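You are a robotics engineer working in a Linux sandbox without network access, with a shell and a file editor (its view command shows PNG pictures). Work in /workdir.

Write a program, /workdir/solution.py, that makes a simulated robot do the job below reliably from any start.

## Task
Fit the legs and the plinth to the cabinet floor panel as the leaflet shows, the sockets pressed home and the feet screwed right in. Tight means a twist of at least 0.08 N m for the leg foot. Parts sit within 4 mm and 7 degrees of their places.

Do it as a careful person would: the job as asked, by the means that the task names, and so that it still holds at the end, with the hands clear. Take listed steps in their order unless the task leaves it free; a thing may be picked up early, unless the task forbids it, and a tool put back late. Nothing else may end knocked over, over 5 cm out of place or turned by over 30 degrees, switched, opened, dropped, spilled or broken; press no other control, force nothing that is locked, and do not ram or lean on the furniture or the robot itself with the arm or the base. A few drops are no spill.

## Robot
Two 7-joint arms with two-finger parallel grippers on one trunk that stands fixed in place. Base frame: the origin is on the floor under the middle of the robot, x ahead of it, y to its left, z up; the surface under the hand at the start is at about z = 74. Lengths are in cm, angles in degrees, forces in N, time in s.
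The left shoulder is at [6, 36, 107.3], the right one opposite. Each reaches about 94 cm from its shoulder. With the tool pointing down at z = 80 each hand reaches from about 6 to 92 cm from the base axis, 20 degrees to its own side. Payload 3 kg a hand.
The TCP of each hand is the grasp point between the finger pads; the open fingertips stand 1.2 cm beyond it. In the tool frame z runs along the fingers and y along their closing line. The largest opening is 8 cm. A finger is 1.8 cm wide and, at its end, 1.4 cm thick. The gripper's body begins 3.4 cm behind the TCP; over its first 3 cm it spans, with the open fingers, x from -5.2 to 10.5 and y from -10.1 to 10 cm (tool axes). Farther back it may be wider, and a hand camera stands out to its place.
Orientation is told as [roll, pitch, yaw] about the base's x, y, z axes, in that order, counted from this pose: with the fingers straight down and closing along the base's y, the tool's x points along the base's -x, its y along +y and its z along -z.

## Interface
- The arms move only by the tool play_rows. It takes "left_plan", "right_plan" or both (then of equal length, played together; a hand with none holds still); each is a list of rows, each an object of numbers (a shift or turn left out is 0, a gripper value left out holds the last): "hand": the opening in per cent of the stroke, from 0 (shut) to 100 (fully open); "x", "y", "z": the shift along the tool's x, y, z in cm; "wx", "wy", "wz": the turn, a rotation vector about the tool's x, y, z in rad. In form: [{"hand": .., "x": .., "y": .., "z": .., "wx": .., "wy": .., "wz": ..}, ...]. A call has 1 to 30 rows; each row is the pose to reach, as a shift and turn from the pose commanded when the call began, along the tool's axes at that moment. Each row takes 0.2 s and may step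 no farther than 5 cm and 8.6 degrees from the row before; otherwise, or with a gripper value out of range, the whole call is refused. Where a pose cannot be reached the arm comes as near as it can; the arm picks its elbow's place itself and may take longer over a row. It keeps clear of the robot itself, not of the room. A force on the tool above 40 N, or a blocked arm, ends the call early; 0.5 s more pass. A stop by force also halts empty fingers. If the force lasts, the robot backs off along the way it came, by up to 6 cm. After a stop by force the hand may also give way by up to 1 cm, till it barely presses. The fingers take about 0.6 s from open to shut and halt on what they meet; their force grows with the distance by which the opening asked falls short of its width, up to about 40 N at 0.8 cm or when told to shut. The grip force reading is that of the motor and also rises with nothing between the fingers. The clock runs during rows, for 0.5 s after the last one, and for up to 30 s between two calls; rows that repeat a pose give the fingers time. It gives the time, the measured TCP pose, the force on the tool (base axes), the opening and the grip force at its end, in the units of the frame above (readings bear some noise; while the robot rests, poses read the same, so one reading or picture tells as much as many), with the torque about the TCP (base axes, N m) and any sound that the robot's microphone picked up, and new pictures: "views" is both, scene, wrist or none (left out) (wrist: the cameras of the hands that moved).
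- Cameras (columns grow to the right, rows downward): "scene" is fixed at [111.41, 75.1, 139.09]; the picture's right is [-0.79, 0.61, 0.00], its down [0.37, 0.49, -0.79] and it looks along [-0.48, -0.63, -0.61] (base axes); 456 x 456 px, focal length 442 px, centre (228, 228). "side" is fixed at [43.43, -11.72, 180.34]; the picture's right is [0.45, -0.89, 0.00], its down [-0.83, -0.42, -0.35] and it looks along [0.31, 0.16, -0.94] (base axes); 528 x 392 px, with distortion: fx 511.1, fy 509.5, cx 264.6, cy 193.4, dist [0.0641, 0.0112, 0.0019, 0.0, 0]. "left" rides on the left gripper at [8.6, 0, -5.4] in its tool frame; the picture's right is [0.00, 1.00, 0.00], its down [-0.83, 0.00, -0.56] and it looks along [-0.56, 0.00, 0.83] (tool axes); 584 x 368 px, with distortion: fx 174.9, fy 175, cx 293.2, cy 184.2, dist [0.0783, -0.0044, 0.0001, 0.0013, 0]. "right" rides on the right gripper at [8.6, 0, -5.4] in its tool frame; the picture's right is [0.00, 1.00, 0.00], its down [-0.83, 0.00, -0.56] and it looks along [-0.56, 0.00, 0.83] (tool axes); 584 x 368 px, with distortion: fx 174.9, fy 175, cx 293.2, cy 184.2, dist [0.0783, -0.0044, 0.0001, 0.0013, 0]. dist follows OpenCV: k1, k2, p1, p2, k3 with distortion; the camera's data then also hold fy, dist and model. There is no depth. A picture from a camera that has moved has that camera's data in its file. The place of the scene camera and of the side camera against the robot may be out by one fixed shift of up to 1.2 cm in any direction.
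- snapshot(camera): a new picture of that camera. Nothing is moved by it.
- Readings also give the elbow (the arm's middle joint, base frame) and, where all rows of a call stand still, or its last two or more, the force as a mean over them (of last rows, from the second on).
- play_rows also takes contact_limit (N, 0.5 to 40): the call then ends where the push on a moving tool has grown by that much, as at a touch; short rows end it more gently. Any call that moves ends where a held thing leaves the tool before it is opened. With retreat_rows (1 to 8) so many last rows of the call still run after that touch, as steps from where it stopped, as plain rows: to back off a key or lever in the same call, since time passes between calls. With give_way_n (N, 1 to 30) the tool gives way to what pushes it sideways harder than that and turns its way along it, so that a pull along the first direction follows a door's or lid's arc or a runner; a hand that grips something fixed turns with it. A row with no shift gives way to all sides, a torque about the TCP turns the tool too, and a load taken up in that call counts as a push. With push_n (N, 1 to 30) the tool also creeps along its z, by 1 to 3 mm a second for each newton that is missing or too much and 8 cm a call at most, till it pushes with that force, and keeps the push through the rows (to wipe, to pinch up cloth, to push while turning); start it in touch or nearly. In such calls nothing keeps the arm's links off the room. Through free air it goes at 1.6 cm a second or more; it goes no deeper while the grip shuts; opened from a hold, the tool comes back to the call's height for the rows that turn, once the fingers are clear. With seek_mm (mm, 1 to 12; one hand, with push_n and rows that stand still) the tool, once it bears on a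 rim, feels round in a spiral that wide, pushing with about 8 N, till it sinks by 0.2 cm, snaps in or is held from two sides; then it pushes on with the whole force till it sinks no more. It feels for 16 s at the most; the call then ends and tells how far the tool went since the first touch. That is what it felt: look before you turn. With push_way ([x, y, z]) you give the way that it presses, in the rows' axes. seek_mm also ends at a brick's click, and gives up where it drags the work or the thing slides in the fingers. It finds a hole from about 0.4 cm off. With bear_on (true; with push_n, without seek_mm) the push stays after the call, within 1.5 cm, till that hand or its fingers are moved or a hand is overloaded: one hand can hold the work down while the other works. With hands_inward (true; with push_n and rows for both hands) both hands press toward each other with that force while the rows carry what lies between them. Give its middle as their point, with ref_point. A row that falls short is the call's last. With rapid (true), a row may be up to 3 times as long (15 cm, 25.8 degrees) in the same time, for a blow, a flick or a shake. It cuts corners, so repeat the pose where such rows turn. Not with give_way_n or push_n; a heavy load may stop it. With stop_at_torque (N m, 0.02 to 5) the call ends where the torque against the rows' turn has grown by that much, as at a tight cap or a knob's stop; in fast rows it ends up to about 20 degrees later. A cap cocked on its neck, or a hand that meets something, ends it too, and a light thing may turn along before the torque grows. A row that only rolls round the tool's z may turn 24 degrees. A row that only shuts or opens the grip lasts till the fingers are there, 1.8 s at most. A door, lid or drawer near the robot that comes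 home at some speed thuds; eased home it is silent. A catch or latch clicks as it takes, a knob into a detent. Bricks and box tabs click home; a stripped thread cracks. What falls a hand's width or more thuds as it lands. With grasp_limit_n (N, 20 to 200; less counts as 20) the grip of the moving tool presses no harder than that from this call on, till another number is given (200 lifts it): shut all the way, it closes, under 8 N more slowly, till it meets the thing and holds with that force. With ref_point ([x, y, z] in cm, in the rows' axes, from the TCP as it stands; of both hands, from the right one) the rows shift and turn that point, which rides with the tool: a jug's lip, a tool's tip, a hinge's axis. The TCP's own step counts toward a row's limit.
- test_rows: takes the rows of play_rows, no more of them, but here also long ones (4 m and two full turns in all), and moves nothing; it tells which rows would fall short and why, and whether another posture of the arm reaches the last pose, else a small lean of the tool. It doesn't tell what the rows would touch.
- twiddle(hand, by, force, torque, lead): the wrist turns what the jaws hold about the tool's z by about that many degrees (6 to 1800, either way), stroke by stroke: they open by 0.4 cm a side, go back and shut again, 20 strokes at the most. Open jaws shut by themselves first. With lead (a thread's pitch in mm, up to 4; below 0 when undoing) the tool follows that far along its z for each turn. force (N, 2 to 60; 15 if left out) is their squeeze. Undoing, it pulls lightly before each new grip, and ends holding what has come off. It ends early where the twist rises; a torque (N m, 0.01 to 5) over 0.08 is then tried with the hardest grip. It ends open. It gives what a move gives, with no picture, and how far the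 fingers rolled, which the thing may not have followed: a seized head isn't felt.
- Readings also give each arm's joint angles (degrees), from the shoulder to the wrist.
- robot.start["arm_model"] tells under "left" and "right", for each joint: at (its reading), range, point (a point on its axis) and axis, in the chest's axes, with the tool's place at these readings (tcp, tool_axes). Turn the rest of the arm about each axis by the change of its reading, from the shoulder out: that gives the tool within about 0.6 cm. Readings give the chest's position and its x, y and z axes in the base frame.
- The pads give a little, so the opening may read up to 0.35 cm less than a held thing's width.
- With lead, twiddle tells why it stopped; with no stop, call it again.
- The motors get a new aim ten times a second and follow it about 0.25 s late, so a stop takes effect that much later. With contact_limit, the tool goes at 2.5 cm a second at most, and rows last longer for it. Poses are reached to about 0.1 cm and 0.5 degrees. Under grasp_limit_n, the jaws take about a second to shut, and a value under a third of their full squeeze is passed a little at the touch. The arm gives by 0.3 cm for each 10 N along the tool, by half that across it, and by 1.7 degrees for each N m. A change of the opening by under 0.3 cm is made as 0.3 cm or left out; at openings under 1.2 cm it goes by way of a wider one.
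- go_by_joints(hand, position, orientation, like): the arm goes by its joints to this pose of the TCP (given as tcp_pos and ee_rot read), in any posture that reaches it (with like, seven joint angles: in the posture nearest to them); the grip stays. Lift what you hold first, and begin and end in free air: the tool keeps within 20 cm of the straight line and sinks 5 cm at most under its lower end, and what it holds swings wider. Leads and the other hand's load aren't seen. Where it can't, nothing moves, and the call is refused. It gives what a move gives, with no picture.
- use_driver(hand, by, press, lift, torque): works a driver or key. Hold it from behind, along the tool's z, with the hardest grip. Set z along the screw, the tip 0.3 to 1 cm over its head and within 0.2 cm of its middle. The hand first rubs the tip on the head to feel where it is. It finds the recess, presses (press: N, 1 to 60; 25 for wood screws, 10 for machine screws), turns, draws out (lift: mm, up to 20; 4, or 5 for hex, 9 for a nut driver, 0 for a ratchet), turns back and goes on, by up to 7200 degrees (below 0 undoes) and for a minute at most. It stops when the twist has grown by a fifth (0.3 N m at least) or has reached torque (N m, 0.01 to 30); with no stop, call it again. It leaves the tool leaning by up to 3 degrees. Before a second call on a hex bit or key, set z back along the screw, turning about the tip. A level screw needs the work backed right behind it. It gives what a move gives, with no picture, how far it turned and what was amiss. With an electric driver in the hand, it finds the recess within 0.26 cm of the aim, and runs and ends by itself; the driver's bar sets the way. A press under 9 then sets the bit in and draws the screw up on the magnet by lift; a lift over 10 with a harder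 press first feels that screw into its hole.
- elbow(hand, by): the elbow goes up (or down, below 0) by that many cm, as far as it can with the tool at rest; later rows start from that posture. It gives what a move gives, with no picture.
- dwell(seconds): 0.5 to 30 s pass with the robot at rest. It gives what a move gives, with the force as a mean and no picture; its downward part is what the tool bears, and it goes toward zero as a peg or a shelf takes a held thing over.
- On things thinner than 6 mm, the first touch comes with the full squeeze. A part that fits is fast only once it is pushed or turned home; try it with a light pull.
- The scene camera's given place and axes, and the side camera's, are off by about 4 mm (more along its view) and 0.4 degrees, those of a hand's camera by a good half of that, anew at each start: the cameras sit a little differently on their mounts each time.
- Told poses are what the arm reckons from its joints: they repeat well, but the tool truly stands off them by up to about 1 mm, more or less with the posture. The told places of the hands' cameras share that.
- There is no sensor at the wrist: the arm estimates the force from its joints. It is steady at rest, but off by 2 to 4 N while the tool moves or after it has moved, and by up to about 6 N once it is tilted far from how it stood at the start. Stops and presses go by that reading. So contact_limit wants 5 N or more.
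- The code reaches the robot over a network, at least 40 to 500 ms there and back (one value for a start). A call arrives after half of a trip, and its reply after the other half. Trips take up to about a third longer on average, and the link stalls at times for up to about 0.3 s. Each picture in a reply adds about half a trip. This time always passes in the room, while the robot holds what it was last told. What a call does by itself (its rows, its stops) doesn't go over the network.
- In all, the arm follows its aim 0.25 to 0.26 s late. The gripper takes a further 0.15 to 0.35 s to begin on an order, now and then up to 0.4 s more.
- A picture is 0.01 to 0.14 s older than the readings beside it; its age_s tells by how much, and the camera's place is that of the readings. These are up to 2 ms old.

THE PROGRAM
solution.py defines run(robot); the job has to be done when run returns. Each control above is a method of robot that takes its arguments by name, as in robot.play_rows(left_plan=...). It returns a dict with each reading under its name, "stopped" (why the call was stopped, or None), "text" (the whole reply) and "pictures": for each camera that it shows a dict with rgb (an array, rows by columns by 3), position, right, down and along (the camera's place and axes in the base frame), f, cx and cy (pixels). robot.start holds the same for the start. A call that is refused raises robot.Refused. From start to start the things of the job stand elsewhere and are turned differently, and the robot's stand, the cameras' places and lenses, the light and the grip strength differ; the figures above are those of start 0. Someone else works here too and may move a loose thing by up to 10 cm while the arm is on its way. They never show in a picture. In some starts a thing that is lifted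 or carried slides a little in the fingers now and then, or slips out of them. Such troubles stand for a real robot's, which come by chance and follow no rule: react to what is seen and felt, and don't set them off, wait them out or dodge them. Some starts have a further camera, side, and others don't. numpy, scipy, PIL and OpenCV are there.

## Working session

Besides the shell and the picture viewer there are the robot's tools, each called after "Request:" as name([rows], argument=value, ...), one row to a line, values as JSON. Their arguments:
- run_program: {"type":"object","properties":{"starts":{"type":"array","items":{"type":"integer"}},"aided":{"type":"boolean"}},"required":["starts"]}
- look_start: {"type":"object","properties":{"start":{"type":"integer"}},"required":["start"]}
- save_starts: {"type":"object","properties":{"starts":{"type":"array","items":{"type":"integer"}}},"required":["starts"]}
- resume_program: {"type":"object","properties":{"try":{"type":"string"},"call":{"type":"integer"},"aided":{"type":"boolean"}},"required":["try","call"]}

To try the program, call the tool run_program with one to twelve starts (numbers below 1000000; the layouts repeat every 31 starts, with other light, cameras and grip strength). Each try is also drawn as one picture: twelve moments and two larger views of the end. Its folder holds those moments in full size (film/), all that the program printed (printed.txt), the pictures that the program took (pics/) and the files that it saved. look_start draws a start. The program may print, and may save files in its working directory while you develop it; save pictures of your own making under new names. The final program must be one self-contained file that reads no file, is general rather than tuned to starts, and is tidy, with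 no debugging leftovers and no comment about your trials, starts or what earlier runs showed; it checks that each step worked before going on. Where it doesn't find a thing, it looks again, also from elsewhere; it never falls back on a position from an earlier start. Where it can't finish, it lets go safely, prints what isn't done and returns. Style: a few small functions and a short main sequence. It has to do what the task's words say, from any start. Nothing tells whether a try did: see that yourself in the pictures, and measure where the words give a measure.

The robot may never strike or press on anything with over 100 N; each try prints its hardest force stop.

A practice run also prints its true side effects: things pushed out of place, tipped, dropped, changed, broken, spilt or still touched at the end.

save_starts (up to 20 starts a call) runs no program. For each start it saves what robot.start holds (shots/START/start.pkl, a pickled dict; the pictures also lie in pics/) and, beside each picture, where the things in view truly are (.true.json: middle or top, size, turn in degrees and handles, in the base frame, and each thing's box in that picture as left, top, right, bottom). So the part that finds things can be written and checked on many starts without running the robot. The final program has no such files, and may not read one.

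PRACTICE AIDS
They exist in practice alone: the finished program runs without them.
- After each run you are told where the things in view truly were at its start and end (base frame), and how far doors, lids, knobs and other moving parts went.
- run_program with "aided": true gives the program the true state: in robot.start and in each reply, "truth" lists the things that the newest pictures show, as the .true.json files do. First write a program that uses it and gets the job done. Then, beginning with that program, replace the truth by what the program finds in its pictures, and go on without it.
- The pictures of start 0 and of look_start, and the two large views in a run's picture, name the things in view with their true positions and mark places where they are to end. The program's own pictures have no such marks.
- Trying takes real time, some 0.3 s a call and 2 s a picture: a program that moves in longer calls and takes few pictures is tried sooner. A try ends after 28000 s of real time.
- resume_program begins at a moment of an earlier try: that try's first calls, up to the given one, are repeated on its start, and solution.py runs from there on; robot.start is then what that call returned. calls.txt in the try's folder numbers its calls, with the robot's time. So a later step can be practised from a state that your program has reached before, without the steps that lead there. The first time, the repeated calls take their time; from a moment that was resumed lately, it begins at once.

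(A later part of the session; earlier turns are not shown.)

```bash
cd /workdir && ls && cat mk.sh && wc -l src/*.py
```

```text
L.py
__pycache__
base.py
c1.py
c2.py
c3.py
cases.pkl
dev.py
devlog.py
e1.py
e10.py
e2.py
e3.py
e4.py
e5.py
e6.py
e7.py
e8.py
e9.py
ed.py
found
geo.py
h1.py
h10.py
h11.py
h12.py
h13.py
h14.py
h15.py
h16.py
h17.py
h18.py
h19.py
h2.py
h20.py
h21.py
h22.py
h23.py
h24.py
h25.py
h26.py
h27.py
h28.py
h29.py
h3.py
h30.py
h31.py
h32.py
h33.py
h34.py
h35.py
h36.py
h37.py
h38.py
h39.py
h4.py
h40.py
h41.py
h42.py
h43.py
h44.py
h5.py
h50.py
h51.py
h52.err
h52.out
h52.py
h53.py
h54.py
h55.py
h56.py
h57.py
h58.py
h59.py
h6.py
h60.py
h61.py
h62.py
h63.py
h64.py
h65.py
h66.py
h7.py
h8.py
h9.py
held.pkl
lg.sh
lr.sh
lt.sh
lu.sh
m1.py
mk.sh
mont.py
o.png
o1.png
o2.png
p.out
p1.py
pics
q.py
runs
shots
solution.py
src
src_v1
src_v2
src_v3
src_v4
src_v5
src_v6
src_v7
start0
t1.py
t10.py
t11.py
t2.py
t3.py
t4.py
t5.py
t6.py
t7.py
t8.py
t9.py
tp.py
tp1.txt
tp2.txt
trays.pkl
tt.py
u1.py
u2.py
u3.py
u4.py
u5.py
u6.py
u7.py
v
vm.py
x0.py
x1.py
xd.py
xe.py
xf.py
xg.py
xm.py
xr.py
xs.py
xt.py
#!/bin/bash
# mk.sh [extra files]: solution.py = src/* + extras
cd /workdir; python3 - "$@" <<'PY'
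import sys,glob
open('solution.py','w').write('\n\n'.join(open(f).read() for f in sorted(glob.glob('src/*.py')))+''.join(open(f).read() for f in sys.argv[1:]))
PY
python3 -m py_compile solution.py && wc -l solution.py
  169 src/a_geometry.py
  427 src/b_vision.py
  155 src/c_arm.py
  294 src/d_bench.py
  168 src/e_plan.py
  363 src/f_steps.py
 1576 total
```

```bash
cd /workdir && cat src/a_geometry.py src/b_vision.py
```

```text
"""Fit four legs and a plinth to a cabinet floor panel, in the order of the leaflet.

Lengths are in cm, angles in degrees, forces in N. Poses are 4 x 4 matrices in the base frame.
"""
import contextlib
import functools
import itertools
from collections import Counter, namedtuple

import cv2
import numpy as np
from numpy.linalg import inv, norm
from scipy import ndimage
from scipy.spatial import ConvexHull
from scipy.spatial.transform import Rotation
from scipy.stats import siegelslopes

# ---------------------------------------------------------------- poses

UP = np.array([0.0, 0.0, 1.0])
FINGERS_DOWN = np.diag([-1.0, 1.0, -1.0, 1.0])


def frame(at=(0, 0, 0), yaw=0, pitch=0, roll=0):
    pose = np.eye(4)
    pose[:3, :3] = Rotation.from_euler('ZXY', [yaw, roll, pitch], degrees=True).as_matrix()
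    pose[:3, 3] = at
    return pose


def tool(at, yaw=0, tilt=0):
    """A tool pose; with a tilt the fingers point forward, away from the hand's camera."""
    return frame(at, yaw, -tilt) @ FINGERS_DOWN


def shifted(pose, by):
    return frame(by) @ pose


def raised(pose, by):
    return shifted(pose, by * UP)


def nudged(pose, step, about):
    """The pose after a small shift and turn (six numbers; the turn in rad, about a point)."""
    change = np.eye(4)
    change[:3, :3] = Rotation.from_rotvec(step[3:]).as_matrix()
    change[:3, 3] = step[:3] + about - change[:3, :3] @ about
    return change @ pose


def place(pose, points):
    return points @ pose[:3, :3].T + pose[:3, 3]


def heading(pose):
    return np.degrees(np.arctan2(pose[1, 0], pose[0, 0]))


def lean(pose):
    return np.degrees(np.arccos(np.clip(abs(pose[2, 2]), 0, 1)))


def angle_between(one, other):
    return np.degrees(np.arccos(np.clip(((one * other)[:3, :3].sum() - 1) / 2, -1, 1)))


def wrap(angle, period=360):
    return (angle + period / 2) % period - period / 2


def unit(vectors):
    return vectors / (norm(vectors, axis=-1, keepdims=True) + 1e-12)


# ---------------------------------------------------------------- shapes

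class Solid:
    """A convex piece of a shape, with points strung along its edges; a rim is only a line on a top face."""

    def __init__(self, corners, rim=False):
        self.corners, self.rim = np.array(corners, float), rim
        hull = ConvexHull(self.corners)
        self.planes = np.unique(hull.equations.round(6), axis=0)
        marks = []
        for face, k in np.ndindex(hull.neighbors.shape):
            one, other = hull.equations[[face, hull.neighbors[face, k]], :3]
            if face < hull.neighbors[face, k] and one @ other < 0.9999:
                a, b = self.corners[np.delete(hull.simplices[face], k)]
                count = max(int(norm(b - a) / (0.25 if rim else 0.35)), 1)
                marks += [(a + (b - a) * (i + 0.5) / count, b - a, one, other) for i in range(count)]
        self.points, self.ways, self.one, self.other = np.transpose(marks, (1, 0, 2))

    def outline(self, eye):
        """The edge points on the outline seen from eye, their outward normals, and whether they are a rim's."""
        sight = self.points - eye
        chosen = (sight * self.one).sum(1) * (sight * self.other).sum(1) < 0
        chosen &= not self.rim or unit(sight.mean(0))[2] < -0.15
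        normals = unit(np.cross(self.ways[chosen], sight[chosen]))
        outward = np.sign((normals * (self.one + self.other)[chosen]).sum(1))
        return self.points[chosen], normals * outward[:, None], np.full(len(normals), self.rim)

    def entry(self, eye, points):
        """Where the sight lines to the points enter the solid (1 at the point, inf if never)."""
        slope = (points - eye) @ self.planes[:, :3].T + 1e-12
        cross = -(self.planes[:, :3] @ eye + self.planes[:, 3]) / slope
        first = np.where(slope < 0, cross, 0).max(1)
        return np.where(first < np.where(slope > 0, cross, np.inf).min(1), first, np.inf)

    def depth(self, points):
        """Roughly how far inside the points lie; below zero outside."""
        return -(points @ self.planes[:, :3].T + self.planes[:, 3]).max(-1)


def box(xs, ys, zs, rim=False):
    return Solid(list(itertools.product(xs, ys, zs)), rim)


def rod(radii, zs, y=0, sides=24, rim=False):
    turns = np.arange(sides) * 2 * np.pi / sides
    return Solid([(r * np.cos(a), y + r * np.sin(a), z) for a in turns for r, z in np.broadcast(radii, zs)], rim)


TABLE, PANEL_TOP, TRAY_TOP = 74.0, 75.8, 76.4
SAFE_LEVEL = 91.0  # no part stands higher
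PANEL_HALF = (14.6, 13.2)
LEGS = [(7.5, 8.8), (7.5, -8.8), (-9.7, 8.8), (-9.7, -8.8)]  # the first two at the green edge
PEG = 1.6

# Each shape stands as it does when fitted, with its x toward the green edge.
SHAPES = {
    'socket': [box((-2.17, 2.17), (-2.77, 2.77), (0, 0.4)), rod(2.02, (0.4, 2.6)),
               rod(0.4, (-1.1, 0), y=PEG, sides=8), rod(0.4, (-1.1, 0), y=-PEG, sides=8),
               rod(1.5, (2.59, 2.6), sides=6, rim=True)],
    'tube': [rod(1.48, (0.05, 2.15), sides=6), rod((1.6, 1.6, 1.42), (2.15, 11.4, 11.6))],
    'clip': [rod(2.06, (0, 1.4)), box((1.9, 3.5), (-0.28, 0.28), (0, 1.4)), box((3.5, 3.75), (-1, 1), (0, 1.4)),
             rod(1.64, (1.39, 1.4), sides=32, rim=True), rod(2.06, (1.39, 1.4), rim=True),
             box((2.2, 3.4), (-0.28, 0.28), (1.39, 1.4), rim=True), box((3.5, 3.75), (-1, 1), (1.39, 1.4), rim=True)],
    'foot': [rod(1.0, (0, 2.2), sides=12), rod(2.62, (2.2, 3.5))],
    'plinth': [box((-0.8, 0.8), (-13.2, 13.2), (0, 14.5)),
               box((-1.7, -0.8), (7.3, 10.3), (1.85, 4.5)), box((-1.7, -0.8), (-10.3, -7.3), (1.85, 4.5))],
    'panel': [box((-PANEL_HALF[0], PANEL_HALF[0]), (-PANEL_HALF[1], PANEL_HALF[1]), (TABLE - PANEL_TOP, 0))],
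    'spigot': [rod(1.48, (0.05, 2.15), sides=6)],
    'finger': [Solid([(x, y, z) for x in (-1, 1) for z, thick in ((1.3, 1.5), (-3.4, 3)) for y in (0, thick)])],
    'holes': [rod(0.47, (-0.01, 0), y=y, sides=12) for y in (PEG, -PEG)],
}
SIZES = {kind: max(norm(solid.corners, axis=1).max() for solid in shape) + 0.3 for kind, shape in SHAPES.items()}

# The kinds in the leaflet's order. legs: where they go, in turn; grip: the least and most width between
# the jaws; tips: the fingertips' height on the part; period: the turn after which it fits again; hover: how
# far over its entry it is held for a last look. Heights over the panel: entry, where it meets what takes
# it; release, where the hand lets go; home, where it ends.
Kind = namedtuple('Kind', 'legs grip tips tilts period hover entry release home')
KINDS = {
    'socket': Kind((2, 3, 0, 1), (3.3, 4.4), 0.7, (0, 12, 25, 38), 180, 6, 1.1, 0, 0),
    'tube': Kind((0, 1, 2, 3), (2.8, 3.5), 7.75, (0, 12, 24, 36), 60, 4.5, 2.6, 0.4, 0.4),
    'clip': Kind((1, 0), (5.4, 6.1), 0.25, (0, 8), 360, 5, 12, 7.9, 2.6),
    'foot': Kind((0, 1, 2, 3), (4.8, 5.6), 2.2, (0, 14, 28, 40, 52), 15, 4.5, 12, 11.45, 9.85),
    'plinth': Kind((0,), (1.2, 1.9), 10.7, (0, 5), 360, 4, 4, 0, 0),
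}


def over_panel(panel, points):
    return (abs(place(inv(panel), points)[..., :2]) < PANEL_HALF).all(-1)


def seat(kind, leg, height):
    """Where a part goes, in the panel's frame, at a height over the panel."""
    return frame((LEGS[0][0] + 4.72, 0, height) if kind == 'plinth' else (*LEGS[leg], height))
# ---------------------------------------------------------------- seeing

class Camera:
    """What is learnt about a hand camera: how it sits on its mount, and its white."""

    def __init__(self):
        self.mount = np.eye(4)
        self.white = None


class View:
    """One picture of a hand camera, in balanced colours."""
    CLEAR_ROWS = 228  # the fingers stand below this row

    def __init__(self, picture, camera):
        self.camera = camera
        self.told = np.eye(4)
        self.told[:3] = np.transpose([picture[key] for key in ('right', 'down', 'along', 'position')])
        self.focus = np.array([picture['f'], picture.get('fy', picture['f'])])
        self.centre = np.array([picture['cx'], picture['cy']])
        self.lens = picture.get('dist', np.zeros(5))
        rgb = cv2.GaussianBlur(np.float32(picture['rgb']), (0, 0), 0.7)
        if camera.white is None:
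            camera.white = white_of(rgb)
        self.rgb = rgb / camera.white / rgb.mean()
        self.light = self.rgb.mean(2)
        self.blue = self.rgb[..., 2] - self.rgb[..., 0]
        self.cues = np.dstack([self.light, 2 * abs(self.blue)])  # all round is lighter or more coloured than a part

    @property
    def pose(self):
        return self.told @ self.camera.mount

    @property
    def eye(self):
        return self.pose[:3, 3]

    def project(self, points):
        x, y, z = np.moveaxis(place(inv(self.pose), points), -1, 0)
        x, y = np.clip([x, y] / np.maximum(z, 0.01), -2.2, 2.2)
        k1, k2, p1, p2, k3 = self.lens
        r = x * x + y * y
        bulge = 1 + r * (k1 + r * (k2 + r * k3)) + 2 * (p1 * y + p2 * x)
        return np.stack([x * bulge + p2 * r, y * bulge + p1 * r], -1) * self.focus + self.centre

    def sample(self, image, points, rows=CLEAR_ROWS):
        """The image's values at these points of the room; NaN where they are out of sight."""
        spots = np.float32(self.project(points)).reshape(-1, 2)
        sheet = np.resize(spots, (len(spots) // 256 + 1, 256, 2))
        values = cv2.remap(image[:rows], sheet, None, cv2.INTER_LINEAR, borderValue=(np.nan,) * 4)
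        return values.reshape(-1, *image.shape[2:])[:len(spots)].reshape(points.shape[:-1] + image.shape[2:])

    def on_level(self, points, level):
        """Where the sight lines through the points meet a level."""
        sight = points - self.eye
        return self.eye + sight * (level - self.eye[2]) / np.minimum(sight[..., 2:], -1e-3)

    def passes(self, target, point):
        """How near the sight line to the target comes to a point."""
        sight, offset = target - self.eye, point - self.eye
        return norm(offset - sight * np.clip(offset @ sight / (sight @ sight), 0, 1))

    def clear_of(self, things):
        """An image that is 0 where one of the things shows and 1 elsewhere."""
        image = np.ones_like(self.light)
        for points in (place(pose, solid.points) for kind, pose in things for solid in SHAPES[kind]):
            cv2.fillConvexPoly(image, cv2.convexHull(np.int32(self.project(points))), 0)
        return cv2.erode(image, None)

    def bare(self, points, panel):
        """Whether bare table, tray or panel shows at the points, so that nothing stands there."""
        blue, light = self.sample(self.blue, points), self.sample(self.light, points)
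        board = self.sample(self.light, place(panel, np.mgrid[-14:15, -13:14, :1].T.reshape(-1, 3)))
        white = light > 0.8 * np.nanpercentile(np.append(board, [1] * 20), 75)
        white &= over_panel(panel, self.on_level(points, PANEL_TOP))
        return (blue > 0.13 * (light + 0.4)) | (-blue > 0.21 * (light + 0.3)) | white


def white_of(rgb):
    """The colour cast of a picture, from its bright and nearly grey pixels."""
    pixels = rgb.reshape(-1, 3)
    pixels = pixels[pixels.max(1) < 245]
    pixels = pixels[pixels.min(1) > np.percentile(pixels.min(1), 75)]
    return np.float32(np.median(pixels / pixels.mean(1, keepdims=True), 0) / [1.02, 1.01, 0.97])


def edges(view, kind, pose, reach, others=(), rows=View.CLEAR_ROWS, ground=0):
    """Look for a shape's outline within reach (cm) of where the pose puts it.

    Gives, for each point of the outline in sight: the point, its outward normal, how far out
    the picture's edge lies, the size of a pixel there and the edge's strength.
    """
    eye = place(inv(pose), view.eye)
    points, normals, rims = map(np.concatenate, zip(*(solid.outline(eye) for solid in SHAPES[kind])))
    points, normals = place(pose, points), normals @ pose[:3, :3].T
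    free = points[:, 2] > ground - 0.25
    for other, at in ((kind, pose), *others):
        if view.passes(pose[:3, 3], at[:3, 3]) > SIZES[kind] + SIZES[other]:
            continue
        back = inv(at)
        beside = place(back, points + normals * (0.08 if at is pose else 0.25))
        for solid in SHAPES[other]:
            entry = solid.entry(place(back, view.eye), beside)
            clear = view.eye[2] + np.minimum(entry, 1e3) * (points[:, 2] - view.eye[2]) < ground
            free &= clear | rims & (at is pose or entry > 1)
    points, normals, rims = points[free], normals[free], rims[free]
    pixel = norm(points - view.eye, axis=1) / view.focus[0]
    span = np.maximum(reach, 1.5 * pixel)[:, None] * np.linspace(-1, 1, 15)
    line = points[:, None] + normals[:, None] * span[..., None]
    half = normals[:, None] * pixel[:, None, None] * 0.7
    outer, inner = view.sample(view.cues, np.array([line + half, line - half]), rows)
    rise = norm(np.where(rims[:, None, None] | (outer > inner), outer - inner, 0 * outer * inner), axis=-1)
    seen = ~np.isnan(rise).any(1)
    rise, span = rise[seen], span[seen]
    index = np.arange(len(rise))
    best = np.clip((rise * (1 - 0.3 * np.linspace(-1, 1, 15) ** 2)).argmax(1), 1, 13)
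    before, peak, after = (rise[index, best + k] for k in (-1, 0, 1))
    between = np.clip((after - before) / np.maximum(4 * peak - 2 * before - 2 * after, 1e-6), -1, 1)
    offsets = span[index, best] + between * span[:, -1] / 7
    return points[seen], normals[seen], offsets, pixel[seen], np.clip(peak / 0.1, 0, 1)


def slopes(points, normals, about):
    """How each outline point moves along its normal under a small shift and turn."""
    return np.hstack([normals, np.cross(points - about, normals)])


def trust(offsets, pixel, strength, reach):
    return strength / (1 + (offsets / np.maximum(reach / 3, pixel / 2)) ** 2) ** 2 / (2 * pixel) ** 2


def fit(measure, pose, freedom, pivot=None, reaches=(0.7, 0.7, 0.4, 0.4, 0.2, 0.2), fewest=25):
    """Move a pose till its outline lies on the pictures' edges.

    measure(pose, reach) lists edges; freedom tells how far the pose may be out along (cm) and
    about (degrees) the axes of the pivot. Gives the pose and the share of the outline that is met.
    """
    pivot = frame(pose[:3, 3]) if pivot is None else pivot
    spread = np.kron(np.eye(2), pivot[:3, :3]) * np.r_[freedom[:3], np.radians(freedom[3:])]
    moved = np.zeros(6)
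    for reach in reaches:
        points, normals, offsets, pixel, strength = map(np.concatenate, zip(*measure(pose, reach)))
        slope = slopes(points, normals, pivot[:3, 3]) @ spread
        weighted = slope.T * trust(offsets, pixel, strength, reach)
        step = np.linalg.solve(weighted @ slope + np.eye(6), weighted @ offsets - moved)
        moved += step
        pose = nudged(pose, spread @ step, pivot[:3, 3])
    met = strength * (abs(offsets - slope @ step) < 0.04 + 0.6 * pixel)
    return pose, met.sum() / max(len(met), fewest)


def calibrate(views, panel):
    """Find the panel's pose and how the cameras sit on their mounts from the panel's holes."""
    cameras = list({view.camera: None for view in views})
    for camera in cameras:
        camera.mount = np.eye(4)
    spread = np.r_[2, 2, 0.01, 0, 0, 0.1, np.tile([0.3, 0.3, 0.3, 0.007, 0.007, 0.007], len(cameras))]
    moved = np.zeros(len(spread))
    for reach in (1.4, 1.4, 1, 1, 0.7, 0.7, 0.5, 0.5, 0.3, 0.3, 0.2, 0.2):
        matrix, pull, met = np.eye(len(spread)), -moved, []
        for view, leg in itertools.product(views, LEGS):
            points, normals, offsets, pixel, strength = edges(view, 'holes', panel @ frame((*leg, 0)), reach)
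            slope = np.zeros((len(points), len(spread)))
            slope[:, :6] = slopes(points, normals, panel[:3, 3])
            first = 6 + 6 * cameras.index(view.camera)
            slope[:, first:first + 6] = -slopes(points, normals, view.eye) @ np.kron(np.eye(2), view.pose[:3, :3])
            weighted = (slope * spread).T * trust(offsets, pixel, strength, reach) * 4
            matrix, pull = matrix + weighted @ (slope * spread), pull + weighted @ offsets
            met += list(strength * (abs(offsets) < 0.04 + 0.6 * pixel))
        step = np.linalg.solve(matrix, pull)
        moved += step
        panel_step, *camera_steps = (spread * step).reshape(-1, 6)
        panel = nudged(panel, panel_step, panel[:3, 3])
        for camera, change in zip(cameras, camera_steps):
            camera.mount = camera.mount @ nudged(np.eye(4), change, np.zeros(3))
    return panel, sum(met) / max(len(met), 100)


class Grid:
    """Cells over the bench, at a list of levels."""
    LOW, HIGH = np.array([42.0, -55.0]), np.array([102.0, 70.0])

    def __init__(self, size, levels):
        self.size, self.levels = size, np.array(levels, float)
        xs, ys = (np.arange(low, high, size) for low, high in zip(self.LOW, self.HIGH))
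        self.points = np.stack(np.meshgrid(xs, ys, self.levels, indexing='ij'), -1)

    def cells(self, points):
        """The indices of the cells under the points."""
        steps = np.round((points[:, :2] - self.LOW) / self.size).astype(int)
        return tuple(np.clip(steps, 0, np.subtract(self.points.shape[:2], 1)).T)

    def mean(self, values, cells, marks):
        """For each cell (two indices) the mean of the values at the marks (dx, dy, z) around it."""
        steps = np.round(marks[:, :2] / self.size).astype(int)
        level = abs(marks[:, 2:] - self.levels).argmin(1)
        flat = (cells[:, :1] + steps[:, 0]) * values.shape[1] + cells[:, 1:] + steps[:, 1]
        return values.take(flat * values.shape[2] + level, mode='clip').mean(1)

    def heights(self, things, margin, ground=0):
        """A map of the highest of the things (kind and pose) within a margin of each cell."""
        heights = np.zeros(self.points.shape[:2], np.float32) + np.float32(ground)
        for corners in (place(pose, solid.corners) for kind, pose in things for solid in SHAPES[kind]):
            outline = cv2.convexHull(np.int32((corners[:, 1::-1] - self.LOW[::-1]) / self.size * 16))
            heights = np.maximum(heights, cv2.fillConvexPoly(0 * heights, outline, corners[:, 2].max(), shift=4))
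        size = 2 * round(margin / self.size) + 1
        return cv2.dilate(heights, cv2.getStructuringElement(cv2.MORPH_ELLIPSE, (size, size)))


def rectangle_round(outline):
    return np.int32(cv2.boxPoints(cv2.minAreaRect(outline)).round())


def patches(mask, shape_round):
    """The large patches of a map, each filled out to a convex shape."""
    found = np.uint8(ndimage.binary_opening(mask, np.ones((3, 3))))
    filled = 0 * found
    for outline in cv2.findContours(found, cv2.RETR_EXTERNAL, cv2.CHAIN_APPROX_SIMPLE)[0]:
        if cv2.contourArea(outline) > 200:
            cv2.fillConvexPoly(filled, shape_round(outline), 1)
    return filled > 0


def spot_panel(views):
    """Search the bench for a white board with a green far edge. Gives a rough pose and a score."""
    grid = Grid(0.4, [PANEL_TOP])
    white, green = np.zeros((2, *grid.points.shape[:3]))
    for view in views:
        red, mid, blue = np.moveaxis(view.rgb, 2, 0)
        plain = (view.rgb.min(2) > 1) & (abs(view.blue) < 0.15 * view.light)
        white = np.fmax(white, view.sample(np.float32(plain), grid.points))
        green = np.fmax(green, view.sample(np.clip((mid - np.maximum(red, blue)) * 8, 0, 1), grid.points))
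    along = np.linspace(-0.9, 0.9, 12)

    def outline(margin):
        x, y = np.add(PANEL_HALF, margin)
        return [(-x, y * t, 0) for t in along] + [(x * t, side * y, 0) for t in along for side in (1, -1)]
    stripe = [(PANEL_HALF[0] - 0.4, PANEL_HALF[1] * t, 0) for t in along]
    cells = np.argwhere(ndimage.uniform_filter(white[..., 0], 51) > 0.5)
    best = (np.eye(4), 0)
    for yaw in range(-40, 41) if len(cells) else ():
        inner, outer, edge = (place(frame(yaw=yaw), np.array(m)) for m in (outline(-0.5), outline(0.7), stripe))
        score = grid.mean(white, cells, inner) - grid.mean(white, cells, outer) + grid.mean(green, cells, edge)
        if score.max() / 2 > best[1]:
            best = frame(grid.points[(*cells[score.argmax()], 0)], yaw), score.max() / 2
    return best


def carve(views, panel, floor, known, grid):
    """1 in the cells where something new stands, 0 where a picture sees past to bare ground, else a half.

    floor is a map of the surfaces that parts can lie on, inf elsewhere. Only pictures count in
    which such a surface, and no known thing, lies in line with the cell.
    """
    filled, clear = np.zeros(grid.points.shape[:3], np.float32), [view.clear_of(known) for view in views]
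    for row, points in zip(np.array_split(filled, 8), np.array_split(grid.points, 8)):
        points = points.reshape(-1, 3)
        left, sightings = np.flatnonzero(points[:, 2] > floor[grid.cells(points)]), np.zeros(len(points))
        for view, mask in zip(views, clear):
            backed = floor[grid.cells(view.on_level(points[left], TABLE))] < np.inf
            sightings[left] += backed & (view.sample(mask, points[left]) > 0.9)
            left = left[~view.bare(points[left], panel)]
        row.flat[left] = np.where(sightings[left] > 1, 1, 0.5)
    return filled


def corners_of(kind, pose):
    return place(pose, np.vstack([solid.corners for solid in SHAPES[kind]]))


def points_of(kind):
    return np.vstack([solid.points for solid in SHAPES[kind]])


def middle(kind, pose):
    corners = corners_of(kind, np.eye(4))
    return place(pose, (corners.min(0) + corners.max(0)) / 2)


def resting(kind, ground, pitch=0, spin=0):
    """The pose of a part that rests on the ground, turned over so far, its middle over the origin."""
    pose = frame(pitch=pitch) @ frame(yaw=spin)
    return shifted(pose, [*-middle(kind, pose)[:2], ground - corners_of(kind, pose)[:, 2].min()])


def ground_under(kind, pose):
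    """The level that hides what is below it of a part: pegs, spigots and studs stand in holes."""
    return min(pose[2, 3] + 2.1 * (kind in ('tube', 'foot')), TRAY_TOP) if pose[2, 2] > 0.99 else TABLE


# The ways a loose part can lie: its kind, its pose at heading 0, the headings that look different,
# and how far it may be off that pose.
FIXED, LEVEL = (0.1, 0.1, 0.3, 0.1, 0.1, 2), (1, 1, 0.03, 0.3, 0.3, 15)
UPRIGHT, ANYHOW = (1, 1, 1, 0.3, 0.3, 20), (1, 1, 1, 20, 20, 20)
LAID_OUT = [
    ('socket', frame(TRAY_TOP * UP), range(0, 180, 15), LEVEL),
    ('tube', frame((TRAY_TOP - 2.02) * UP), [0], LEVEL),
    ('foot', frame((TRAY_TOP - 2.02) * UP), [0], LEVEL),
    ('foot', resting('foot', TABLE, 55), range(0, 360, 20), LEVEL),
    ('clip', resting('clip', TRAY_TOP), range(0, 360, 15), LEVEL),
    ('plinth', frame(TRAY_TOP * UP), range(0, 180, 3), LEVEL),
]
FALLS = {  # how far a fallen part may have tipped over, and how it may be spun about its own axis
    'socket': ((5, 30, 55, 85, 115, 150, 175), (0, 45, 90, 135)),
    'tube': ((0, 20, 70, 90, 110), [0]),
    'foot': ((0, 30, 55, 90, 125, 150, 180), [0]),
    'clip': ((0, 30), (0, 90, 180, 270)),
    'plinth': ((), ()),
}
FALLEN = [(kind, resting(kind, ground, pitch, spin), range(0, 360, 10 if kind == 'tube' else 30),
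           ANYHOW if pitch else UPRIGHT)
          for kind, ways in FALLS.items() for ground, pitch, spin in itertools.product((TABLE, 75.4, TRAY_TOP), *ways)]
LEVELS = [74.7, 75.3, 76.0, 76.7, 77.5, 78.5, 79.3, 80.2, 82.5, 85.2, 89]


def stencil(kind, pose):
    """Points inside a part that lies so, and points of the free space round it."""
    span, gap = (17, 2.2) if kind == 'plinth' else (7.5, 0.5)
    flat = np.arange(-span, span, 0.3)
    points = np.stack(np.meshgrid(flat, flat, LEVELS, indexing='ij'), -1)
    own = place(inv(pose), points)
    inside = np.max([solid.depth(own) for solid in SHAPES[kind]], 0) > 0.05
    inside &= points[..., 2] > (78 if kind == 'plinth' else ground_under(kind, pose))  # a plinth mirrors the tray
    shaded = np.maximum.accumulate(inside[..., ::-1], 2)[..., ::-1]
    away = ndimage.distance_transform_edt(~shaded, (0.3, 0.3, 9))
    if kind == 'clip':
        inside &= norm(own[..., :2], axis=-1) > 1.6
    round_it = (away > gap) & (away < gap + 0.6) & inside.any((0, 1))
    return [marks[np.linspace(0, len(marks) - 1, 101).astype(int)] for marks in (points[inside], points[round_it])]


def guesses(filled, grid, stances, known):
    """Score, kind, pose and freedom where the filled cells look like a part, the best few of each stance."""
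    low = filled[..., 3:7].mean(2)
    lumps = ndimage.uniform_filter(np.max([low, filled[..., 7], filled[..., :2].mean(2) / 2], 0), 11) > 0.1
    cells = np.argwhere(lumps & (grid.heights(known, 0.9) == 0))
    for kind, stance, yaws, freedom in stances if len(cells) else ():
        inner, outer = stencil(kind, stance)
        scores = np.array([2 * grid.mean(filled, cells, place(frame(yaw=yaw), inner)) - 1
                           - grid.mean(filled, cells, place(frame(yaw=yaw), outer)) for yaw in yaws])
        for _ in range(7):
            turn, cell = np.unravel_index(scores.argmax(), scores.shape)
            if scores[turn, cell] < 0.2:
                break
            spot = frame([*grid.points[(*cells[cell], 0)][:2], 0], yaws[turn])
            yield scores[turn, cell], kind, spot @ stance, freedom
            scores[:, norm(cells - cells[cell], axis=1) * grid.size < 3] = 0


def fit_part(views, kind, pose, others, freedom):
    """Refine a part's pose in the nearest pictures that show it. Gives the pose and its quality."""
    centre = middle(kind, pose)
    views = sorted(views, key=lambda view: (np.isnan(view.sample(view.light, centre)), norm(view.eye - centre)))[:6]

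    def measure(at, reach):
        return [edges(view, kind, at, reach, others, ground=ground_under(kind, at)) for view in views]
    if kind == 'plinth' or freedom == ANYHOW:
        pose = fit(measure, pose, freedom, frame(centre), reaches=(1.5, 1.5, 1, 1))[0]
    if kind == 'plinth':
        pose = max((pose, pose @ frame(yaw=180)), key=lambda at: channel_shine(views, at))
    return fit(measure, pose, freedom, frame(centre))


def channel_shine(views, plinth):
    """How much brighter the plinth is where its metal channels should be than above them."""
    lips = np.array([(-1.7, side * y, z) for side in (1, -1) for y in (7.8, 9.8) for z in (2.7, 3.7)])
    shine = [view.sample(view.light, place(plinth, lips)) - view.sample(view.light, place(plinth, lips + (0.9, 0, 3.5)))
             for view in views if place(inv(plinth), view.eye)[0] < -6]
    return np.nansum(shine) / (np.isfinite(shine).sum() + 1)


def plinth_top(view):
    """Two points on the middle line of a held plinth's top face, ranged by how wide that looks."""
    rights, downs = np.arange(0.05, 0.7, 0.002), np.linspace(-0.28, 0.22, 40)
    rays = np.stack(np.broadcast_arrays(rights, downs[:, None], 1), -1)
    widths = 0
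    for side in (1, -1):
        cues = view.sample(view.cues, place(view.pose, rays * (side, 1, 1)), rows=330)
        rise = norm(ndimage.gaussian_filter1d(cues, 2, axis=1, order=1), axis=-1)
        peaks = (rise > 0.005 + 4 * np.median(rise[:, :30])) & (rise > np.roll(rise, -1, 1))
        widths += np.polyval(siegelslopes(rights[peaks.argmax(1)], downs), downs[[0, -1]])
    return place(view.pose, np.c_[(0, 0), downs[[0, -1]], (1, 1)] * 1.6 / widths[:, None])


def best_fit(views, kind, pose, others, freedom):
    """Fit a part and, while the fit is not good, try again with it turned or shifted."""
    yaws = {'socket': (13, -13, 26, -26, 60, -60), 'clip': range(15, 360, 15), 'plinth': ()}.get(kind, (13, -13))
    steps = [(0, 1.5, 0), (0, -1.5, 0)] if kind == 'plinth' else np.kron(np.eye(3)[:2], [[0.4], [-0.4]])
    best = fit_part(views, kind, pose, others, freedom)
    for changes in ([frame(yaw=yaw) for yaw in yaws], [frame(step) for step in steps]):
        for start in [best[0] @ change for change in changes]:
            if 0.2 < best[1] < 0.85:
                other = fit_part(views, kind, start, others, freedom)
                best = other if other[1] > best[1] + 0.02 else best
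    return best


def any_way_round(views, kind, pose, others):
    """Unless a part's pose fits well, fit it afresh from all the ways it could lie there."""
    own = frame(-middle(kind, np.eye(4)))
    starts = [frame(middle(kind, pose) + rise * UP, yaw, pitch) @ frame(yaw=spin) @ own
              for rise, yaw, pitch, spin in itertools.product((0, 0.9), range(0, 360, 30), *FALLS[kind])]
    quality = fit_part(views, kind, pose, others, FIXED)[1]
    fits = [fit_part(views, kind, start, others, ANYHOW) for start in starts if quality < 0.8]
    return max([(pose, quality + 0.05), *fits], key=lambda found: found[1])[0]


def find_parts(views, panel, floor, stances, known, least=0.5):
    """Find the parts, as kind and pose, that are lacking among the known ones."""
    grid = Grid(0.3, LEVELS)
    filled, found = carve(views, panel, floor, known, grid), []

    def lacking(kind):
        return sum(other[0] == kind for other in known + found) < len(KINDS[kind].legs)

    def apart(kind, pose):
        return all(norm((middle(kind, pose) - middle(*other[:2]))[:2]) > 3 for other in known + found)
    for refine in (fit_part, best_fit):
        others = [thing[:2] for thing in known + found]
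        likely = guesses(filled, grid, [stance for stance in stances if lacking(stance[0])], others)
        tried = [(score, kind, *refine(views, kind, pose, others, freedom), freedom)
                 for score, kind, pose, freedom in sorted(likely, key=lambda guess: -guess[0])[:40]]
        for _, kind, pose, quality, freedom in sorted(tried, key=lambda guess: -guess[3] - guess[0] / 2):
            if quality > least and lacking(kind) and apart(kind, pose):
                found.append((kind, pose, freedom))
    return [(kind, best_fit(views, kind, pose, known + [other[:2] for other in found if other[1] is not pose], freedom)[0])
            for kind, pose, freedom in found]
```

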